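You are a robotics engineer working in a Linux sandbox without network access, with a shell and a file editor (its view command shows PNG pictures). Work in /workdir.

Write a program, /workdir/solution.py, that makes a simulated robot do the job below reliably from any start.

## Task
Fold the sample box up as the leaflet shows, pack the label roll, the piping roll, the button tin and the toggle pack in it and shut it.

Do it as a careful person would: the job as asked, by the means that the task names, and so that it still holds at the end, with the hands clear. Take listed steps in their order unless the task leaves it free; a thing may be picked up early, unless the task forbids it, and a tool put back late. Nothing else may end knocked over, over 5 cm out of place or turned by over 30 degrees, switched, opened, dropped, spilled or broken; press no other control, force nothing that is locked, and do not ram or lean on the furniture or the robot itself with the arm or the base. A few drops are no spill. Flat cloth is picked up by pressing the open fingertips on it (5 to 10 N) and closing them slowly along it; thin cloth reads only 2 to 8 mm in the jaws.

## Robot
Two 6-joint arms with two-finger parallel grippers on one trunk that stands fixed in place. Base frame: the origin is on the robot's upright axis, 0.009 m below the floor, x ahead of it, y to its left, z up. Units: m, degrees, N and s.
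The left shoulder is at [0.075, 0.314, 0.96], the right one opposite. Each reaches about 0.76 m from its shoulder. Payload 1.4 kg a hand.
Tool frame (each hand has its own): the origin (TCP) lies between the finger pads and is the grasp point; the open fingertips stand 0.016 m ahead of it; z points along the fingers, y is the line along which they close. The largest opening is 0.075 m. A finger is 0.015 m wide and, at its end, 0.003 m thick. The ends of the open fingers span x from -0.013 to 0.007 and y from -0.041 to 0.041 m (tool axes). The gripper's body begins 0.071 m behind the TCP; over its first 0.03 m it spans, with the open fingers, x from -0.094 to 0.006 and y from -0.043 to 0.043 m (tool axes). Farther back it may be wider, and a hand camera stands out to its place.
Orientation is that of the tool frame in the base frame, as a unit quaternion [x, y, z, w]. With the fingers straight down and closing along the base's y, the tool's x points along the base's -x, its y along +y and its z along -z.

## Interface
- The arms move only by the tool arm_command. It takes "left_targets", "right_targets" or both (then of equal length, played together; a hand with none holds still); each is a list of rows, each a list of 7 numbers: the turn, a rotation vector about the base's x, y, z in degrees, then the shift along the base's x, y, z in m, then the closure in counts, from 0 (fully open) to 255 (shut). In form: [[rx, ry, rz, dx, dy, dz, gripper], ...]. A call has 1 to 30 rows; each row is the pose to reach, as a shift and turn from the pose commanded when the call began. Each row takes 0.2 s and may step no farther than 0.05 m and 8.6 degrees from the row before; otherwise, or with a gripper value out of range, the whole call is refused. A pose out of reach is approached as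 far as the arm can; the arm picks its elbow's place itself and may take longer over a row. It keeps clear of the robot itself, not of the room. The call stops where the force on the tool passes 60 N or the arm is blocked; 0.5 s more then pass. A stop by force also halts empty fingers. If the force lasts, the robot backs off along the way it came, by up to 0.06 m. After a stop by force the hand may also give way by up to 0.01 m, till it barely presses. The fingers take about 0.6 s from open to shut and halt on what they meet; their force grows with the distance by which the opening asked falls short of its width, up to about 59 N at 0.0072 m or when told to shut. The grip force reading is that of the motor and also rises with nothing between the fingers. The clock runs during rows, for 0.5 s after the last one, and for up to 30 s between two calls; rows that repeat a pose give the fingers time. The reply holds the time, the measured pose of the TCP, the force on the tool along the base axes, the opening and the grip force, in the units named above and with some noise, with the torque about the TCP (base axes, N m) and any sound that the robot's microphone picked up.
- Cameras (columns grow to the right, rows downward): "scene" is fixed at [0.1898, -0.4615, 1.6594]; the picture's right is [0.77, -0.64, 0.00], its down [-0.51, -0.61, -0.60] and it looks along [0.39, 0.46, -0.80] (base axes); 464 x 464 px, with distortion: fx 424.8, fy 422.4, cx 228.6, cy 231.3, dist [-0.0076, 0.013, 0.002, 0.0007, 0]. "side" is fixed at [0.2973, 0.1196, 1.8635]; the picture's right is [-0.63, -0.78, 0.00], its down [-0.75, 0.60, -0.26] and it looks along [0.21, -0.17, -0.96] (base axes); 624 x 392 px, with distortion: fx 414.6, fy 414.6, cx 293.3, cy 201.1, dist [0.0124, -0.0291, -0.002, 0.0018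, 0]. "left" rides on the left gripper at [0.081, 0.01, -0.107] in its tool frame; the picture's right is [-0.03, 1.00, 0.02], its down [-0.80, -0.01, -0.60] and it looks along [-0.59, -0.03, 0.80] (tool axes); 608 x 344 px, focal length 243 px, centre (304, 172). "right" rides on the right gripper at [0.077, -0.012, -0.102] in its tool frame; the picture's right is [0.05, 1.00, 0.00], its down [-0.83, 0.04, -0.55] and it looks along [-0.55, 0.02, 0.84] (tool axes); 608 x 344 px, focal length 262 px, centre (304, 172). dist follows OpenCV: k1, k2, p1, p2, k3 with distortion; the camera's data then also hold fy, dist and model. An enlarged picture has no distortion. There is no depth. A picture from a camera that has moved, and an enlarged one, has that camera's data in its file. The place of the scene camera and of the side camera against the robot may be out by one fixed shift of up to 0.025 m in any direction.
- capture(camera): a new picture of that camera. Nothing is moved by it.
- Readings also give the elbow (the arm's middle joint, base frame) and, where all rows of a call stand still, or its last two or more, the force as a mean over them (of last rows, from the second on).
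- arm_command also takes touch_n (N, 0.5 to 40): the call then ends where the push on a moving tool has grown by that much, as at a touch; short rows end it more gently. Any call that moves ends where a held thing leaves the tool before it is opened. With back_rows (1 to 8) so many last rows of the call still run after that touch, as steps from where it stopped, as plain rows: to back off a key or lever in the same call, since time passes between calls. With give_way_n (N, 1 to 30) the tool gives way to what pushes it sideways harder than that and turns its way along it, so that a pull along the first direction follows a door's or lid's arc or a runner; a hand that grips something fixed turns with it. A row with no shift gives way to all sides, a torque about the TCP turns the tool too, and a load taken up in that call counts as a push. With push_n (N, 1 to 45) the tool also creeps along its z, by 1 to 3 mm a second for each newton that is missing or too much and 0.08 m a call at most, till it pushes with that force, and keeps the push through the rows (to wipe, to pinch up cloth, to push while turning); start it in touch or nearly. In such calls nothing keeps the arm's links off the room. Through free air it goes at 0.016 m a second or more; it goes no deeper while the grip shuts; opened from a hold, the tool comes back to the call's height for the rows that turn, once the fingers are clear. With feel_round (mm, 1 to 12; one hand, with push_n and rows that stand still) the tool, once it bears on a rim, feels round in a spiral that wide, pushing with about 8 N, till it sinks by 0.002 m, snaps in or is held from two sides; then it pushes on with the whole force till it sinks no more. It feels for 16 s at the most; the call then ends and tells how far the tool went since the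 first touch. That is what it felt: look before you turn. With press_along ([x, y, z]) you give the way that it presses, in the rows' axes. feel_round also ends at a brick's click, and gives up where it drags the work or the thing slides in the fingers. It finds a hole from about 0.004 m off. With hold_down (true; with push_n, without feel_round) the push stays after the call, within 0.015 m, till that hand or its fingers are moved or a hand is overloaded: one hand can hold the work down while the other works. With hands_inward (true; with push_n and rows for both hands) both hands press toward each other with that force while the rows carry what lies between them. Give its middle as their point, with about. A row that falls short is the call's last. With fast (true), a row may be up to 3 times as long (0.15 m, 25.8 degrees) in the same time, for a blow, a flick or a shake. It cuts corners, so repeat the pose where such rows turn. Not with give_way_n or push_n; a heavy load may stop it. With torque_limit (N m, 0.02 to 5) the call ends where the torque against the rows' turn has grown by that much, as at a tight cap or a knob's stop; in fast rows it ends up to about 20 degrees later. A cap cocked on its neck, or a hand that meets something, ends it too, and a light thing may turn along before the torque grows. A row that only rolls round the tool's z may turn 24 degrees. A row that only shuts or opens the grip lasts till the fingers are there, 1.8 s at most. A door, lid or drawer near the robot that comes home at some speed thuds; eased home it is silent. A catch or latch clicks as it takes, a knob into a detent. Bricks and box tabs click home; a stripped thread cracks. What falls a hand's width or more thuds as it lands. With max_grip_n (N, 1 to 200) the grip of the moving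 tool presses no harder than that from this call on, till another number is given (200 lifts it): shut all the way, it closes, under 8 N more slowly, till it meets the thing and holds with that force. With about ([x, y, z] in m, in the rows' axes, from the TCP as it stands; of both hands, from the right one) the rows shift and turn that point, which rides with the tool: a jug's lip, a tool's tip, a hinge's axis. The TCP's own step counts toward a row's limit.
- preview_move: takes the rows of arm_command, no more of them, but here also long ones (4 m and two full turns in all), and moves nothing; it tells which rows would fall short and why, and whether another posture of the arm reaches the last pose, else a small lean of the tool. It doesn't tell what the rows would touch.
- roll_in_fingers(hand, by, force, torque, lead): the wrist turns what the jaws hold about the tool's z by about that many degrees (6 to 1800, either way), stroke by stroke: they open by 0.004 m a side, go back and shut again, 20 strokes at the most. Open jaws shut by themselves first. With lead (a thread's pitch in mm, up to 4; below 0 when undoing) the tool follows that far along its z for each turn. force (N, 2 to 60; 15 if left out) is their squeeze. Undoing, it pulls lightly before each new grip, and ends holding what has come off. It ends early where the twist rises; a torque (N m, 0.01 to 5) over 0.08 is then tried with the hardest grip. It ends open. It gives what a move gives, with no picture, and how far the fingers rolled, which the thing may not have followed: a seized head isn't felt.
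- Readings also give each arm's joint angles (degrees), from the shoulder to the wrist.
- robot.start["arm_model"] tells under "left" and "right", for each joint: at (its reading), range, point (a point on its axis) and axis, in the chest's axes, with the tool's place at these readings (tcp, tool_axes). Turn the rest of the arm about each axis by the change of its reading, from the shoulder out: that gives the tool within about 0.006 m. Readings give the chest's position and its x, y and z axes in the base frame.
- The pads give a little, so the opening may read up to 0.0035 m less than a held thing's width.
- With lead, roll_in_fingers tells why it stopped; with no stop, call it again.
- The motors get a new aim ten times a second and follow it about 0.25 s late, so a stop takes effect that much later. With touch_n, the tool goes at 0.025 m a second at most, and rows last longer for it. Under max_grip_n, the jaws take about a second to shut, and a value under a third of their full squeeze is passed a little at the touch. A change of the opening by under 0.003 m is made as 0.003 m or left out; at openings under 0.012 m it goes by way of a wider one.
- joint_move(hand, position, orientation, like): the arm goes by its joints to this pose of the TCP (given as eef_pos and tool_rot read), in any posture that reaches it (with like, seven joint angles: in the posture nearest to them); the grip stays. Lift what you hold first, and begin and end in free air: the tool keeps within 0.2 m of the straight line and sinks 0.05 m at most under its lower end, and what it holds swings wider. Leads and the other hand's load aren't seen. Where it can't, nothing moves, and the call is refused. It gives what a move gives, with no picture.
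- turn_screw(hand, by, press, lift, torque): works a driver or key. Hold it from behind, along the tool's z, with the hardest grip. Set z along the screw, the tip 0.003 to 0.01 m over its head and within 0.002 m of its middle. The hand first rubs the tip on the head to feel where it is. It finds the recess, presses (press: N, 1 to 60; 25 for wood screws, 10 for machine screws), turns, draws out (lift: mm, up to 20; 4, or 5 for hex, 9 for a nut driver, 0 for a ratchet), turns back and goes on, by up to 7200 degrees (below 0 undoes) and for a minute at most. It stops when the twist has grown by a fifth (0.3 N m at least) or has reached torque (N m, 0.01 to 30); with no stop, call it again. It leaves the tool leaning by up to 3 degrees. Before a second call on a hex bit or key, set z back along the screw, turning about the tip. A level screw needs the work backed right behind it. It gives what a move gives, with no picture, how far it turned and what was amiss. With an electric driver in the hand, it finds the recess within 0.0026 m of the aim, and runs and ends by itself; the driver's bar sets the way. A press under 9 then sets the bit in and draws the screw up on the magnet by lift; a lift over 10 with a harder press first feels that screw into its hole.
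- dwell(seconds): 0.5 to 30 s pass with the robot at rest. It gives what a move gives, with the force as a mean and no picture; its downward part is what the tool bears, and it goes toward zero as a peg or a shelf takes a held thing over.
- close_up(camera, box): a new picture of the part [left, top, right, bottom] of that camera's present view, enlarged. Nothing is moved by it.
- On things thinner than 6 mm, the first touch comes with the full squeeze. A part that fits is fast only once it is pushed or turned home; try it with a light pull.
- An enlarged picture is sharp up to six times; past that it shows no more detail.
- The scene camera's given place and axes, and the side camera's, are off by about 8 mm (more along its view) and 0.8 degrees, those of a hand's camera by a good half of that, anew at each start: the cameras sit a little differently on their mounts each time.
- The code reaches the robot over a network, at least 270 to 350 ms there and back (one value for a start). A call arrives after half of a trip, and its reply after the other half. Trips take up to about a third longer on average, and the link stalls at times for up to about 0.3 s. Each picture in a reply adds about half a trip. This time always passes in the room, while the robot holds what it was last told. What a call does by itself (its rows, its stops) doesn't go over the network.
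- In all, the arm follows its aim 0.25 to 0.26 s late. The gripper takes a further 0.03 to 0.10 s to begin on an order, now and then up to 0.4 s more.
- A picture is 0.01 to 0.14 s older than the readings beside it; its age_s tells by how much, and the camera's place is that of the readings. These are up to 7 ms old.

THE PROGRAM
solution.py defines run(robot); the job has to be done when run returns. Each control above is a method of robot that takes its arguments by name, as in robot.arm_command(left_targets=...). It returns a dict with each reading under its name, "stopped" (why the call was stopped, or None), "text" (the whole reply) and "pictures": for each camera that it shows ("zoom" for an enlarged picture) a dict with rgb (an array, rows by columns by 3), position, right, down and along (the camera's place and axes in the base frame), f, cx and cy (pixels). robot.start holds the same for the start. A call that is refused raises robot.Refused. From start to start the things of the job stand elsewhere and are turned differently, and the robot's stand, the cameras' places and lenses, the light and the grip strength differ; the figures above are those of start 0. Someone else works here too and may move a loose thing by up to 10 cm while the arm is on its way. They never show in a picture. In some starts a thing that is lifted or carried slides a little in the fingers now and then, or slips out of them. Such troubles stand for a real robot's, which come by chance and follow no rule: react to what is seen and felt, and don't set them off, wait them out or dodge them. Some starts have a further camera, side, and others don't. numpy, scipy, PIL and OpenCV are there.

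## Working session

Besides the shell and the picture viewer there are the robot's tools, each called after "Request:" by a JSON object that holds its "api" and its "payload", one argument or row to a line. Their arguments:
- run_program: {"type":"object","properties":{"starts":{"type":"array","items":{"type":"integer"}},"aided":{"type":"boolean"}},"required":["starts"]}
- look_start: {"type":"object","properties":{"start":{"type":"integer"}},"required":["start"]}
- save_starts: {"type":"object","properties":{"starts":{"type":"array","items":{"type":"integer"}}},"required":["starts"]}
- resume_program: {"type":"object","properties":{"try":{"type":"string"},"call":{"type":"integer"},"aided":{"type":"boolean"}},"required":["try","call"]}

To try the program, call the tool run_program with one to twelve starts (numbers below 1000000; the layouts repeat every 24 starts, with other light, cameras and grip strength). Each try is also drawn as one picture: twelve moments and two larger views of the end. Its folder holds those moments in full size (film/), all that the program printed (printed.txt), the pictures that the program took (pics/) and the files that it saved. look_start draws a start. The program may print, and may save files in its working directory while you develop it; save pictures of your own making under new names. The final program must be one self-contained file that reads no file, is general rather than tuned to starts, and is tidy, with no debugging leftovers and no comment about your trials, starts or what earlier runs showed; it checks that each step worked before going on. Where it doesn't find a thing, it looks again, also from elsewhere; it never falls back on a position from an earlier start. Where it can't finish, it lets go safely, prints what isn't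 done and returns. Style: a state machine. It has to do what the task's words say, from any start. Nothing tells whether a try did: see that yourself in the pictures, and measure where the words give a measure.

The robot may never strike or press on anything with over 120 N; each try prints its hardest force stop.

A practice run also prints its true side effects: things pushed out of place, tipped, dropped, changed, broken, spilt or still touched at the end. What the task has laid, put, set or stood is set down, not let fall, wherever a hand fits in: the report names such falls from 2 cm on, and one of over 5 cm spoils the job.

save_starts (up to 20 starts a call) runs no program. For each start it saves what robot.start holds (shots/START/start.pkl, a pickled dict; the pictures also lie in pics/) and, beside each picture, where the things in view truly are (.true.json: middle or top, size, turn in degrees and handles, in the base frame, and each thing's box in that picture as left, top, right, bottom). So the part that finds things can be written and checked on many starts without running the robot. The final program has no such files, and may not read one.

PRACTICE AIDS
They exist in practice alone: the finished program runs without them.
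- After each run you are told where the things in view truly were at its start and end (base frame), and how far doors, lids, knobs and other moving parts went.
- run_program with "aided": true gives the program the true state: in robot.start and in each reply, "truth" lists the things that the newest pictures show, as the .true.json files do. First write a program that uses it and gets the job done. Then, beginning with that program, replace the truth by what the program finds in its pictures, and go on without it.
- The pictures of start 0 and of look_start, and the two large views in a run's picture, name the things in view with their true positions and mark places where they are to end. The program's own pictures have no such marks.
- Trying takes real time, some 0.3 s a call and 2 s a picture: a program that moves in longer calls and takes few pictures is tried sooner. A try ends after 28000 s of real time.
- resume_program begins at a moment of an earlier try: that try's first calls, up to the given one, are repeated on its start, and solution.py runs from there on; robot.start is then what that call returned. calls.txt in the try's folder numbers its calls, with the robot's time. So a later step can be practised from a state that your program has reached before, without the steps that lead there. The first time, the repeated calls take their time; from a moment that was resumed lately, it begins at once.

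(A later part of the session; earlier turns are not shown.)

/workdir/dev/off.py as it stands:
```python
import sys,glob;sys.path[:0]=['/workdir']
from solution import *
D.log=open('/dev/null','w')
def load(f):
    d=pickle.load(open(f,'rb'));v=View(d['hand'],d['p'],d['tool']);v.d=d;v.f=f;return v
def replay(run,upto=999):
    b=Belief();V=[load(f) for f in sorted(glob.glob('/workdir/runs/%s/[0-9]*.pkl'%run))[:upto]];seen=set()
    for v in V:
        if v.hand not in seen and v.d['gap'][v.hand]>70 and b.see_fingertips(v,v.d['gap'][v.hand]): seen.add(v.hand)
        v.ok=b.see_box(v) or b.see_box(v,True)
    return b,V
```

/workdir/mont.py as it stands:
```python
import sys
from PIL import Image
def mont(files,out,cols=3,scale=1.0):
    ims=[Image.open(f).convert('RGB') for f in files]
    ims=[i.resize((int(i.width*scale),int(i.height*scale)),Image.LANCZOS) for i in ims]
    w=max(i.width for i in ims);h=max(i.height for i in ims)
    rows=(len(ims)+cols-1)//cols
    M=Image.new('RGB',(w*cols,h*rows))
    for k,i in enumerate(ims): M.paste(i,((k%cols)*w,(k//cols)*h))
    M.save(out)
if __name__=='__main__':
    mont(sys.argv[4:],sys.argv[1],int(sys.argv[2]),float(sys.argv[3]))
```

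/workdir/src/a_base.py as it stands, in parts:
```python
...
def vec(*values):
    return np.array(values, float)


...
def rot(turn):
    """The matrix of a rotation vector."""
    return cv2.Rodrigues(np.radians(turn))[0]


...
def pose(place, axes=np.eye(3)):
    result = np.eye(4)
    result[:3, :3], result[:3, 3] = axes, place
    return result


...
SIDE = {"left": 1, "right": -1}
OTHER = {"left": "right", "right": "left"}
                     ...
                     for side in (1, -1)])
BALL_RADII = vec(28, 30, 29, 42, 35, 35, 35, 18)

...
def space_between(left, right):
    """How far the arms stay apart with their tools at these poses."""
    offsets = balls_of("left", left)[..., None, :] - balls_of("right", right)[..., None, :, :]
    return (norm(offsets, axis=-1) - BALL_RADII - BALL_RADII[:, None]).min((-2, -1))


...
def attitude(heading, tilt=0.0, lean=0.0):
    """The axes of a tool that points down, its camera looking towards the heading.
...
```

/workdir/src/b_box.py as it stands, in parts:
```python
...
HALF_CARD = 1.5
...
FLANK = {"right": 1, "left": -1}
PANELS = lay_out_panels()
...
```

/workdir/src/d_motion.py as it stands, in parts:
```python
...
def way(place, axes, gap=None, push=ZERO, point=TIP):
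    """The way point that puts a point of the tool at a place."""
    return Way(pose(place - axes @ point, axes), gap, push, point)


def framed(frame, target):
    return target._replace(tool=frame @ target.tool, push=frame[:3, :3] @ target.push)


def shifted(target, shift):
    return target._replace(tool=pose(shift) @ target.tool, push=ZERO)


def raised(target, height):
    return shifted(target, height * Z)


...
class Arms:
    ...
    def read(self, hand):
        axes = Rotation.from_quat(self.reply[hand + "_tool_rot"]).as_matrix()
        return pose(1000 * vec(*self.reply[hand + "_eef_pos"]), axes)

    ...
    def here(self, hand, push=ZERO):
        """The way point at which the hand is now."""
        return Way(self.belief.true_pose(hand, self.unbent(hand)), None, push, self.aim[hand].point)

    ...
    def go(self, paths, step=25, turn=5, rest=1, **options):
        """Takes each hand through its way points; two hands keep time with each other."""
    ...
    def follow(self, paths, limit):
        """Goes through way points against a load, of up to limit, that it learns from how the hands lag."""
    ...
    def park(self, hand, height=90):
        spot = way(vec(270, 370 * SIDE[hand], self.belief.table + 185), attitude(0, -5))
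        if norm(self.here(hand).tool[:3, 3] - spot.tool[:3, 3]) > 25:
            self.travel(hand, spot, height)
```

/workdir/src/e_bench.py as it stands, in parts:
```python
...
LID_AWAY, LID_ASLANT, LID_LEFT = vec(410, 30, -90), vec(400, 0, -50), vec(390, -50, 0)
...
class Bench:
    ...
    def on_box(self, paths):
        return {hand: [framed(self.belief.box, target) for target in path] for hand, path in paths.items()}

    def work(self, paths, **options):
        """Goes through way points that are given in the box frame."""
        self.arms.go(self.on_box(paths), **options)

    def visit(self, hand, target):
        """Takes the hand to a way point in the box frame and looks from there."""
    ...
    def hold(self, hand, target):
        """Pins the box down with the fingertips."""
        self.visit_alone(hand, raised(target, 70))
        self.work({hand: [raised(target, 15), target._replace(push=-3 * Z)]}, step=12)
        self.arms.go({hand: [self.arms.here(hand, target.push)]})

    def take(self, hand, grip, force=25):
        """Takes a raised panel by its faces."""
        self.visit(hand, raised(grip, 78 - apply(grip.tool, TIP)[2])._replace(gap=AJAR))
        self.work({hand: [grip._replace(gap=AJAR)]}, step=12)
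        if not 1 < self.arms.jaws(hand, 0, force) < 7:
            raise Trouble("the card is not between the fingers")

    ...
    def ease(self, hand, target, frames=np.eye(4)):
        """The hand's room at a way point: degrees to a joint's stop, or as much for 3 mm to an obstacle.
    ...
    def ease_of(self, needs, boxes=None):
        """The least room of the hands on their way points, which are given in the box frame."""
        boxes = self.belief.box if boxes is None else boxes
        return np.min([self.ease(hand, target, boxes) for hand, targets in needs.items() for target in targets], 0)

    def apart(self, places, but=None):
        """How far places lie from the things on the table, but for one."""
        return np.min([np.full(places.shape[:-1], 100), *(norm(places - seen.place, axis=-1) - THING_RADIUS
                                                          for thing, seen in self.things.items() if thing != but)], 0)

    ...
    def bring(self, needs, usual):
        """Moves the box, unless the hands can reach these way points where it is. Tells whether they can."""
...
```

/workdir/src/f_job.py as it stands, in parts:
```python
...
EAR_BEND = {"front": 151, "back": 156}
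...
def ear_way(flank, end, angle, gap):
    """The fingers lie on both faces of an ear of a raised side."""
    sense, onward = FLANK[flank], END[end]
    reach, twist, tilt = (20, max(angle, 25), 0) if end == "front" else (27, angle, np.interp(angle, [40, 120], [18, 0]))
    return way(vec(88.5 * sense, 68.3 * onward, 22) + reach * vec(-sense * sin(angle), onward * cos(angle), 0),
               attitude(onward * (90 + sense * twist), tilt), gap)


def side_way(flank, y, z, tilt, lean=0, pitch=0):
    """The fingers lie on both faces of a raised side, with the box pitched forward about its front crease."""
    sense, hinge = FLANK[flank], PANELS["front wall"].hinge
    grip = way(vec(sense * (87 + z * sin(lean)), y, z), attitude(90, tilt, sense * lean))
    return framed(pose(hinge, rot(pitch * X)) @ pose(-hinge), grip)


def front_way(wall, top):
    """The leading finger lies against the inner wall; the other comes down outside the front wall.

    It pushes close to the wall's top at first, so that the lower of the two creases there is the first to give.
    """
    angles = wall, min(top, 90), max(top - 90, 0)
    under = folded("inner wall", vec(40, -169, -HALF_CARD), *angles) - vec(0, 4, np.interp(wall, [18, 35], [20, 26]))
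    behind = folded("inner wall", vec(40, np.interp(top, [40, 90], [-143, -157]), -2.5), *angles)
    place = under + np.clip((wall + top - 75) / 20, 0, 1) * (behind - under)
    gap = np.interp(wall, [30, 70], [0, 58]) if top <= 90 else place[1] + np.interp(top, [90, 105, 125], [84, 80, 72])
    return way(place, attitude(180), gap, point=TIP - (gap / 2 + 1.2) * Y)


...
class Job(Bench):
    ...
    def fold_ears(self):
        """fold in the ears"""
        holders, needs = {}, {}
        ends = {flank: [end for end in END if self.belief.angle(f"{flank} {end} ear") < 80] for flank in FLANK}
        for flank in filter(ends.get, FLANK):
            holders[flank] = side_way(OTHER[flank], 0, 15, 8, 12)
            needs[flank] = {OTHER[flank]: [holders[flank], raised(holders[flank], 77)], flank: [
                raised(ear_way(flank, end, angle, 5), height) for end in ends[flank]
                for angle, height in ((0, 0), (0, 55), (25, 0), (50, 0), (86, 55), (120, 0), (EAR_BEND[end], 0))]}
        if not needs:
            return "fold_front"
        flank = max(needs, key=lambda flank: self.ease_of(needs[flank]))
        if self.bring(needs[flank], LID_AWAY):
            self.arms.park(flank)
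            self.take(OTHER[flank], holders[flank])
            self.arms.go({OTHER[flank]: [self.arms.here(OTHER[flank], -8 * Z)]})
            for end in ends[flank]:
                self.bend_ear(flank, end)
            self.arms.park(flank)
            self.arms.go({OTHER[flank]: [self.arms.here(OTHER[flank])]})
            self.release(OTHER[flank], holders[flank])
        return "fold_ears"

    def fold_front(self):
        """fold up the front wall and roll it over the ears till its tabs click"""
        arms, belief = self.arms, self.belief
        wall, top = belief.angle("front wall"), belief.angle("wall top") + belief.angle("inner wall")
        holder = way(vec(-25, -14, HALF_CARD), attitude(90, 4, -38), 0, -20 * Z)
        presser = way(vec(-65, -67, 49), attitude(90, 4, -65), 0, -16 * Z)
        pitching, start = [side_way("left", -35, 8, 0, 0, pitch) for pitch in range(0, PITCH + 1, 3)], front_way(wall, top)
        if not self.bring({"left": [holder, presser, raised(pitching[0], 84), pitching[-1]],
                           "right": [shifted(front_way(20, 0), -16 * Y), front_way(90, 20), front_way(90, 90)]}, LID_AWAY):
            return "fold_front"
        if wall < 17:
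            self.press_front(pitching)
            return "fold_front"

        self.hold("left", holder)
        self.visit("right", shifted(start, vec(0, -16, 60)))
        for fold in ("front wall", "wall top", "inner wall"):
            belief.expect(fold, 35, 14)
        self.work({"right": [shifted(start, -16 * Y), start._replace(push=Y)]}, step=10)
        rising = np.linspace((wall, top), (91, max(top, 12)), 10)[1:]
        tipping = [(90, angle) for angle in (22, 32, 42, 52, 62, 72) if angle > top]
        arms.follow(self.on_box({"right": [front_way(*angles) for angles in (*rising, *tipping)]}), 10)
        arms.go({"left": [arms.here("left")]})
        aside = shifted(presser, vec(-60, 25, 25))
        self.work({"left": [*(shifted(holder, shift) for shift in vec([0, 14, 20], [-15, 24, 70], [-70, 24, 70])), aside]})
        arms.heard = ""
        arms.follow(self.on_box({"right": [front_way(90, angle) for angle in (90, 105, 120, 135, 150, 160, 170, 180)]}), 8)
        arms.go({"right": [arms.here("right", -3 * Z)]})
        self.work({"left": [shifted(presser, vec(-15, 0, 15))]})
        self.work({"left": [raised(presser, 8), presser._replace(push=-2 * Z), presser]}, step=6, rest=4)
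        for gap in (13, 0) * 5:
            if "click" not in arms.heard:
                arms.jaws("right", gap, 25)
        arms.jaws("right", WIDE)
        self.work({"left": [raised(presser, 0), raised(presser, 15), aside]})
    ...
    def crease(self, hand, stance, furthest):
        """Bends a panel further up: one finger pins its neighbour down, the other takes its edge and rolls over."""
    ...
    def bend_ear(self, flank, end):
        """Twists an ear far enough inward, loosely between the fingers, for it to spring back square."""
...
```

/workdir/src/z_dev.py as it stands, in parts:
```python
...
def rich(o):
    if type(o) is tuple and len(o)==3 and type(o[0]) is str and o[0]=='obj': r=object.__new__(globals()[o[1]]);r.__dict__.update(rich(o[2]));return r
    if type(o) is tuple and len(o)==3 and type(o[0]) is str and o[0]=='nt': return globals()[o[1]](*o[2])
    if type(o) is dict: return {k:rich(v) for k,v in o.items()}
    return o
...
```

```bash
cd /workdir && python3 - <<'E'
p='src/a_base.py';s=open(p).read()
s=s.replace('BALL_RADII = vec(28, 30, 29, 42, 35, 35, 35, 18)','BALL_RADII = vec(21, 23, 29, 45, 18, 17, 11, 13)')
open(p,'w').write(s)
p='src/e_bench.py';s=open(p).read()
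a=s.index('        """The least room of the hands');b=s.index('    def apart(')
s=s[:a]+'''        """The least room on the way points, given in the box frame, of the left hand, the right hand and both at once."""
        boxes = self.belief.box if boxes is None else boxes
        rooms = [self.ease(hand, target, boxes) for hand in SIDE for target in needs.get(hand, ())]
        rooms += [space_between(*(boxes @ pair[hand].tool for hand in SIDE)) / 3 - 9 for pair in needs.get("both", ())]
        return np.min(rooms, 0)

'''+s[b:]
open(p,'w').write(s)
p='src/f_job.py';s=open(p).read()
a=s.index('    reach, twist, tilt = (20');b=s.index('    return way(vec(88.5 * sense')
s=s[:a]+'''    reach, twist, first_tilt = (20, max(angle, 25), 0) if end == "front" else (27, angle, 18)
    tilt = np.interp(angle, [40, 75, 110, 145], [first_tilt, 11, 11, 0])
'''+s[b:]
a=s.index('            holders[flank] = side_way');b=s.index('        if not needs:')
s=s[:a]+'''            holder = holders[flank] = way(vec(-50 * FLANK[flank], 12, HALF_CARD), attitude(90, 3, -24 * FLANK[flank]), 0, -12 * Z)
            ways = [raised(ear_way(flank, end, angle, 5), height) for end in ends[flank]
                    for angle, height in ((0, 0), (0, 55), (25, 0), (50, 0), (86, 55), (120, 0), (EAR_BEND[end], 0))]
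            needs[flank] = {OTHER[flank]: [holder, raised(holder, 80)], flank: ways,
                            "both": [{OTHER[flank]: holder, flank: target} for target in ways]}
'''+s[b:]
a=s.index('            self.arms.park(flank)\n            self.take(');b=s.index('        return "fold_ears"\n\n    def fold_front')
s=s[:a]+'''            self.hold(OTHER[flank], holders[flank])
            for end in ends[flank]:
                self.bend_ear(flank, end)
            self.arms.park(flank)
            self.visit(OTHER[flank], raised(holders[flank], 80))
'''+s[b:]
a=s.index('def side_way');b=s.index('def front_way')
s=s[:a]+'''def pitch_way(pitch):
    """The fingers lie on both faces of the left side, with the box pitched forward about its front crease."""
    hinge = PANELS["front wall"].hinge
    return framed(pose(hinge, rot(pitch * X)) @ pose(-hinge), way(vec(-87, -35, 8), attitude(90)))


'''+s[b:]
s=s.replace('side_way("left", -35, 8, 0, 0, pitch)','pitch_way(pitch)')
s=s.replace('- vec(0, 4, np.interp(wall, [18, 35], [20, 26]))','- vec(0, 4, 20)').replace('np.interp(top, [40, 90], [-143, -157])','np.interp(top, [40, 90], [-149, -157])')
s=s.replace('np.clip((wall + top - 75) / 20, 0, 1)','np.clip((wall + top - 85) / 12, 0, 1)').replace('return way(place, attitude(180), gap,','return way(place, attitude(180, 10), gap,')
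a=s.index('        if not self.bring({"left": [holder, presser, raised');b=s.index('        if wall < 17:')
s=s[:a]+'''        if not self.bring({"left": [holder, presser, raised(pitching[0], 84), pitching[-1]],
                           "right": [shifted(front_way(20, 0), vec(0, -16, z)) for z in (0, 60)] + [front_way(90, 20)],
                           "both": [{"left": holder, "right": front_way(90, 72)}]}, LID_AWAY):
            return "fold_front"
'''+s[b:]
a=s.index('        rising = np.linspace((wall, top)');b=s.index('        arms.go({"left": [arms.here("left")]})')
s=s[:a]+'''        rising = np.linspace((wall, top), (89, max(top, 12)), 14)
        self.work({"right": [front_way(*angles)._replace(push=2 * Y) for angles in rising]}, step=5, rest=12)
        arms.follow(self.on_box({"right": [front_way(87, angle) for angle in range(22, 73, 10) if angle > top]}), 10)
'''+s[b:]
s=s.replace('[front_way(90, angle) for angle in (90, 105,','[front_way(89, angle) for angle in (80, 90, 105,')
open(p,'w').write(s)
E
./build ""; cat > /tmp/t2.py <<'E'
import sys,re;sys.path[:0]=['/workdir/dev']
from off import *
for r in('084_start0','085_start0'):
    j=rich(pickle.load(open('/workdir/runs/%s/state26'%r,'rb'))[0]);print(j.desk.table,j.desk.stand)
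print(rich(pickle.load(open('/workdir/runs/000_dry/s0','rb'))[0]).desk.table)
E
python3 /tmp/t2.py; python3 mont.py v/a.png 3 .7 runs/085_start0/0{04,10,16,22,24,26}.png runs/085_start3/0{47,51}.png runs/085_start0/044.png
```

```text
[297.6  74.2 -75.7] [ 789.  -146.6  -84.9]
[ 152.9 -103.4  -88.3] [ 794.7 -144.4  -90.1]
[143.9  90.1 -88.5]
```

View /workdir/v/a.png

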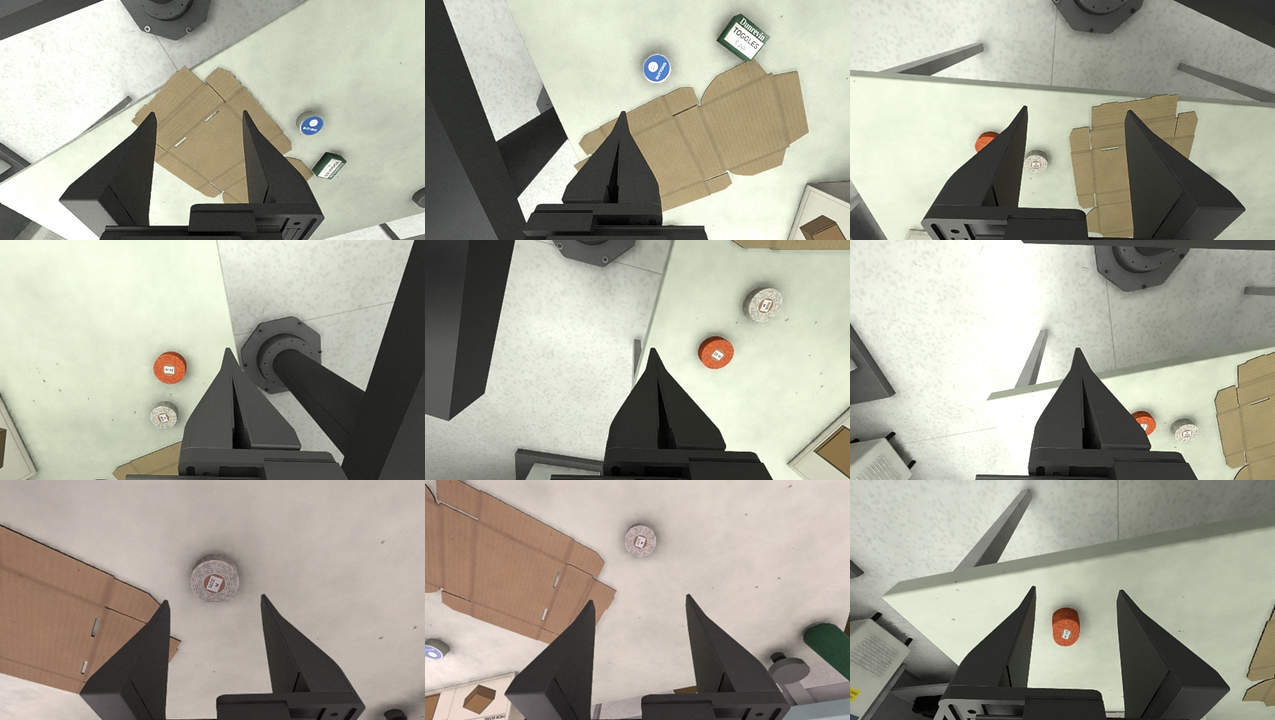

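```bash
cd /workdir && sed '/^class Desk/,$d' src/c_things.py; sed -n '/^class View/,/^class /p' src/b_box.py
```

```text
# ------------------------------------------------------------------------------ the table's things

THINGS = ("label roll", "piping roll", "button tin", "toggle pack")
THING_HEIGHT, THING_RADIUS, TABLE_HALF_WIDTH = 20, 35, 615
Sighting = namedtuple("Sighting", "likeness place yaw")


def grid(centre, reach, cell):
    steps = [cell * np.arange(-(side // cell), side // cell + 1) for side in reach]
    return np.stack(np.meshgrid(*steps, indexing="ij"), -1) + vec(*centre)


def turned(places, yaw):
    x, y = np.moveaxis(places, -1, 0)
    return np.stack([x * cos(yaw) - y * sin(yaw), x * sin(yaw) + y * cos(yaw)], -1)


def outside_box(places, half):
    """How far places lie outside a box round the origin; negative inside."""
    over = abs(places) - half
    return norm(np.maximum(over, 0), axis=-1) + np.minimum(over.max(-1), 0)


def plan(belief, view, places, height):
    """The view's colours at a grid of places this high over the table; NaN where it does not show them."""
    points = apply(inv(belief.camera(view)), np.insert(places, 2, belief.table + height, -1))
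    pixels = view.pixels(points).astype(np.float32)
    black = view.dark & (view.colour[..., 1] < 1.2 * view.colour[..., 0])
    parts = cv2.connectedComponents(black.astype(np.uint8))[1]
    gripper = cv2.dilate(np.isin(parts, parts[-3][parts[-3] > 0]).astype(np.uint8), np.ones((7, 7)))
    colours = cv2.remap(view.colour, pixels[..., 0], pixels[..., 1], cv2.INTER_LINEAR)
    colours[~view.shows(pixels) | (points[..., 2] < 20) | (sample(gripper, pixels, 0) > 0)] = np.nan
    return colours


def portrait(thing, places, foot):
    """A thing's colours at the level of its top, and which of the places belong to it or lie close round it.

    Its long side lies along x; its foot shows shifted against its top.
    """
    def beyond(at):
        return outside_box(at, (30, 20.5)) if thing == "toggle pack" else norm(at, axis=-1) - 26

    rim, white = beyond(places), (0.9, 0.88, 0.94)
    wall = np.min([beyond(places - part * foot) for part in np.linspace(0, 1, 6)], 0)
    layers = {
        "label roll": [(wall, (0.72, 0.71, 0.7)), (rim, (0.97, 0.94, 0.96)), (rim + 14.5, (0.8, 0.66, 0.55)),
                       (rim + 18, white)],
        "piping roll": [(wall, (0.6, 0.3, 0.18)), (rim, (0.9, 0.48, 0.29)), (rim + 18.5, white)],
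        "button tin": [(wall, (0.55, 0.55, 0.55)), (rim + 0.5, white), (rim + 2.5, (0.47, 0.58, 0.92))],
        "toggle pack": [(wall, (0.2, 0.33, 0.27)), (outside_box(places + (0, 14), (23, 3.5)), (0.65, 0.72, 0.72)),
                        (outside_box(places - (0, 5), (27, 12.5)), white)],
    }[thing]
    colours = np.interp(wall, [0, 12], [0.72, 0.88])[..., None] * np.ones(3)
    for outside, colour in layers:
        colours += np.clip(0.5 - outside / 3, 0, 1)[..., None] * (colour - colours)
    return colours, wall < 10


def tones(colours):
    return np.sqrt(colours) @ vec([0.3, 2, 0], [0.3, -2, -2], [0.3, 0, 2])


def best_match(belief, view, thing, places, foot=ZERO[:2], allowed=True):
    """The place of the grid at which the view looks most like the thing."""
    cell = places[1, 0, 0] - places[0, 0, 0]
    seen = tones(np.nan_to_num(plan(belief, view, places, THING_HEIGHT), nan=0.8)).astype(np.float32)
    sightings = []
    for yaw in np.arange(0, 360, 3 * cell ** 2) if thing == "toggle pack" else [0]:
        colours, mask = portrait(thing, turned(grid((0, 0), (48, 48), cell), -yaw), turned(foot, -yaw))
        weights, drawn = mask / mask.sum(), tones(colours) - tones(colours[mask]).mean(0)
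        common = sum(cv2.filter2D(seen[..., tone], -1, drawn[..., tone] * weights) for tone in range(3))
        spread = cv2.filter2D((seen ** 2).sum(2), -1, weights) - (cv2.filter2D(seen, -1, weights) ** 2).sum(2)
        likeness = allowed * 2 * common / (spread + (drawn[mask] ** 2).sum(1).mean())
        best = np.unravel_index(likeness.argmax(), likeness.shape)
        sightings.append(Sighting(likeness[best], places[best], yaw))
    return max(sightings, key=lambda sighting: sighting.likeness)


def sight(belief, views, thing, places, allowed=True):
    """Seeks the thing over a coarse grid in each view, then closely round the best places."""
    near, sightings = grid((0, 0), (66, 66), 1), []
    rough = {view: best_match(belief, view, thing, places, allowed=allowed) for view in views}
    for view in sorted(views, key=lambda view: rough[view].likeness)[-4:]:
        camera, place = belief.camera(view)[:3, 3], rough[view].place
        foot = (camera[:2] - place) * THING_HEIGHT / (camera[2] - belief.table)
        sightings.append(best_match(belief, view, thing, place + near, foot, norm(near, axis=-1) < 18))
    return max(sightings, key=lambda sighting: sighting.likeness)


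def optimise(score, centre, spread, count=400, rounds=8):
    """A state that scores highly, found by drawing ever closer round the best ones so far."""
    random = np.random.default_rng(0)
    states = centre + spread * random.uniform(-1, 1, (10 * count, len(centre)))
    for shrink in 0.25 * 0.6 ** np.arange(rounds):
        best = states[np.argsort(score(states))[-count // 10:]]
        states = np.r_[best, best.repeat(10, 0) + shrink * spread * random.normal(size=(count, len(centre)))]
    return best[-1]


class View:
    """A picture of a hand camera, with the pose that the arm read when it was taken."""

    def __init__(self, hand, picture, tool):
        self.hand, self.tool = hand, tool
        self.rgb = picture["rgb"].astype(np.float32)
        self.focal, self.centre = picture["f"], vec(picture["cx"], picture["cy"]) - 0.5
        self.size = vec(*self.rgb.shape[1::-1])
        left, _, right = np.linalg.svd(np.c_[picture["right"], picture["down"], picture["along"]])
        self.mount = inv(tool) @ pose(1000 * vec(*picture["position"]), left @ right)
        smooth = cv2.GaussianBlur(self.rgb, (0, 0), 0.8) + 4
        like_table = np.log(cv2.blur(smooth, (9, 9))) @ vec(-1, 2.4, -1)
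        white = np.median(smooth[like_table >= np.percentile(like_table, 82)], axis=0)
        self.colour = smooth / white
        self.warmth = (self.rgb / white) @ vec(1, -0.5, -0.5)
        self.card = (np.log(self.colour) @ vec(2, -1, -1) > 0.28) & (self.colour[..., 0] > 0.25)
        self.dark = ~self.card & (self.colour[..., 1] < 0.5)

    def pixels(self, points):
        """The pixels of points that are given in the camera's frame."""
        return self.centre + self.focal * points[..., :2] / np.maximum(points[..., 2:], 10)

    def shows(self, pixels, border=2):
        return ((pixels >= border) & (pixels <= self.size - 1 - border)).all(-1)


def sample(image, pixels, order=1):
    return map_coordinates(image, [pixels[..., 1], pixels[..., 0]], order=order, mode="nearest")


def silhouette(view, poses, shrink=1):
    """The mask that the panels, posed in the camera's frame, cover in the picture."""
    mask = np.zeros(view.card[::shrink, ::shrink].shape, np.uint8)
    for frame, panel in zip(poses, PANELS.values()):
        corners = view.pixels(apply(frame, panel.outline)) / shrink
        cv2.fillPoly(mask, [np.round(8 * corners).astype(np.int32)], 1, shift=3)
    return mask > 0


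def edge_points(poses, chosen, places=EDGE_PLACE):
    frames = poses[EDGE_PANEL[chosen]]
    return np.einsum("nij,nj->ni", frames[:, :3, :3], places[chosen]) + frames[:, :3, 3]


def match_outline(view, poses, reach):
    """Seeks the card's edge within reach pixels across the outline that the model should show.

    Gives the edge samples that were matched, their normals, the pixels found and how many were sought.
    """
    every = np.arange(len(EDGE_PANEL))
    points = edge_points(poses, every)
    along, out, face = (edge_points(poses, every, EDGE_PLACE + step) - points
                        for step in (EDGE_ALONG, EDGE_OUT, EDGE_FACE))
    pixels = view.pixels(points)
    normals = unit(view.pixels(points + along) - pixels + 1e-9)[:, ::-1] * [1, -1]
    normals *= np.sign(((view.pixels(points + out + face) - pixels) * normals).sum(1))[:, None]
    covered = silhouette(view, poses)
    free = ~(sample(covered, pixels + 2 * normals, 0) | sample(covered, pixels + 6 * normals, 0))
    grazed = (points * out).sum(1) * (points * face).sum(1) < 0
    hidden = sample(view.dark, pixels + 4 * normals, 0) | sample(view.dark, pixels - 4 * normals, 0)
    chosen = every[grazed & free & ~hidden & view.shows(pixels, 5) & (points[:, 2] > 30)]
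    pixels, normals = pixels[chosen], normals[chosen]

    offsets = np.arange(-reach - 2, reach + 2.1, 0.5)
    lines = pixels[:, None] + offsets[:, None] * normals[:, None]
    fall = -2 * gaussian_filter1d(sample(view.warmth, lines), 2, axis=1, order=1)
    beyond = lines + 4 * normals[:, None]
    usable = view.shows(lines) & (abs(offsets) <= reach) & ~sample(view.dark | view.card, beyond, 0)
    best = np.clip(np.argmax(fall * usable * np.exp(-0.5 * (offsets / reach) ** 2), 1), 1, len(offsets) - 2)
    rows = np.arange(len(best))
    before, peak, after = (fall[rows, best + step] for step in (-1, 0, 1))
    fine = np.clip(0.5 * (before - after) / np.minimum(before - 2 * peak + after, -1e-6), -1, 1)
    found = pixels + (offsets[best] + 0.5 * fine)[:, None] * normals
    good = (peak > 0.012) & usable[rows, best]
    return chosen[good], normals[good], found[good], len(chosen)


def find_fingertip(view, tip):
    """The pixel of a fingertip that is expected at this point of the tool, or None."""
    side, from_tool = np.sign(tip[1]), inv(view.mount)
    across, along = side * np.arange(-16, 16, 0.1), np.arange(-40, 35, 0.2)
    grid = view.pixels(apply(from_tool, tip + along[:, None, None] * Z + across[:, None] * Y)).astype(np.float32)
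    patch = cv2.remap(view.rgb.max(2), grid[..., 0], grid[..., 1], cv2.INTER_CUBIC)
    finger_level, ground_level = np.percentile(patch[:20], 8), np.median(patch[-150:])
    for _ in range(2):
        dark = cv2.morphologyEx((patch < (finger_level + ground_level) / 2).astype(np.uint8), cv2.MORPH_OPEN,
                                cv2.getStructuringElement(cv2.MORPH_ELLIPSE, (11, 11)))
        labels = cv2.connectedComponents(dark)[1]
        if not labels[0].any():
            return None
        finger = labels == np.bincount(labels[0][labels[0] > 0]).argmax()
        end = np.nonzero(finger.any(1))[0].max()
        if not 110 <= end <= len(along) - 20:
            return None
        middle = int(np.nonzero(finger[end - 25:end - 8])[1].mean())
        finger_level = np.median(patch[end - 55:end - 25][finger[end - 55:end - 25]])
        ground_level = np.percentile(patch[end - 20:end + 18, max(0, middle - 35):middle + 35], 65)
    rows = np.arange(end - 110, end - 20)
    rise = gaussian_filter1d(patch[rows], 5, axis=1, order=1)
    rim = len(across) - 1 - finger[rows, ::-1].argmax(1)
    rim = np.argmax(rise * (abs(np.arange(len(across)) - rim[:, None]) <= 10), 1)
    straight = np.ones(len(rows), bool)
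    for tolerance in (8, 5, 3):
        line = np.polyfit(rows[straight] - rows.mean(), rim[straight], 1)
        straight = abs(np.polyval(line, rows - rows.mean()) - rim) < tolerance
        if straight.mean() < 0.7:
            return None
    if not 15 < finger[end - 25:end - 8].sum(1).mean() < 62:
        return None
    return view.pixels(apply(from_tool, tip + vec(0, across[0] + side * (0.1 * line[1] - 3.6), along[end])))


def error_modes(hand, tool):
    """The ways in which the tool's true pose departs from its reading, one column each, at their usual size."""
    joints = joints_for(hand, tool)
    _, pivots, axes = chain(hand, joints)
    by_joint = np.r_[np.radians(np.cross(axes, tool[:3, 3] - pivots)).T, axes.T]
    by_base = np.eye(6)
    by_base[:3, 3:] = np.radians(np.cross(np.eye(3), tool[:3, 3] - pivots[0])).T
    ripples = [by_joint * vec(1, 1, 1, 2, 2, 2) * 0.14 * np.exp(-((joints - centre) / 30) ** 2)
               for centre in range(-150, 181, 30)]
    return np.hstack([by_joint * vec(1, 1, 1, 2, 2, 2), by_base * vec(3, 3, 3, 0.3, 0.3, 0.3),
                      by_joint * weight_torques(hand, joints) * vec(0, 0.1, 0.2, 1, 2, 0), *ripples])


class Belief:
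```

```bash
cd /workdir && ls && wc src/*
```

```text
__pycache__
build
dev
last
lg
mont.py
pics
rg
runs
shots
sm
solution.py
src
start0
v
  199  1121  7690 src/a_base.py
  361  2141 17626 src/b_box.py
  162  1016  8226 src/c_things.py
  188  1073  9585 src/d_motion.py
  319  1897 16817 src/e_bench.py
  415  2562 21820 src/f_job.py
   99   393  6679 src/z_dev.py
    0     0     0 src/z_exp.py
 1743 10203 88443 total
```

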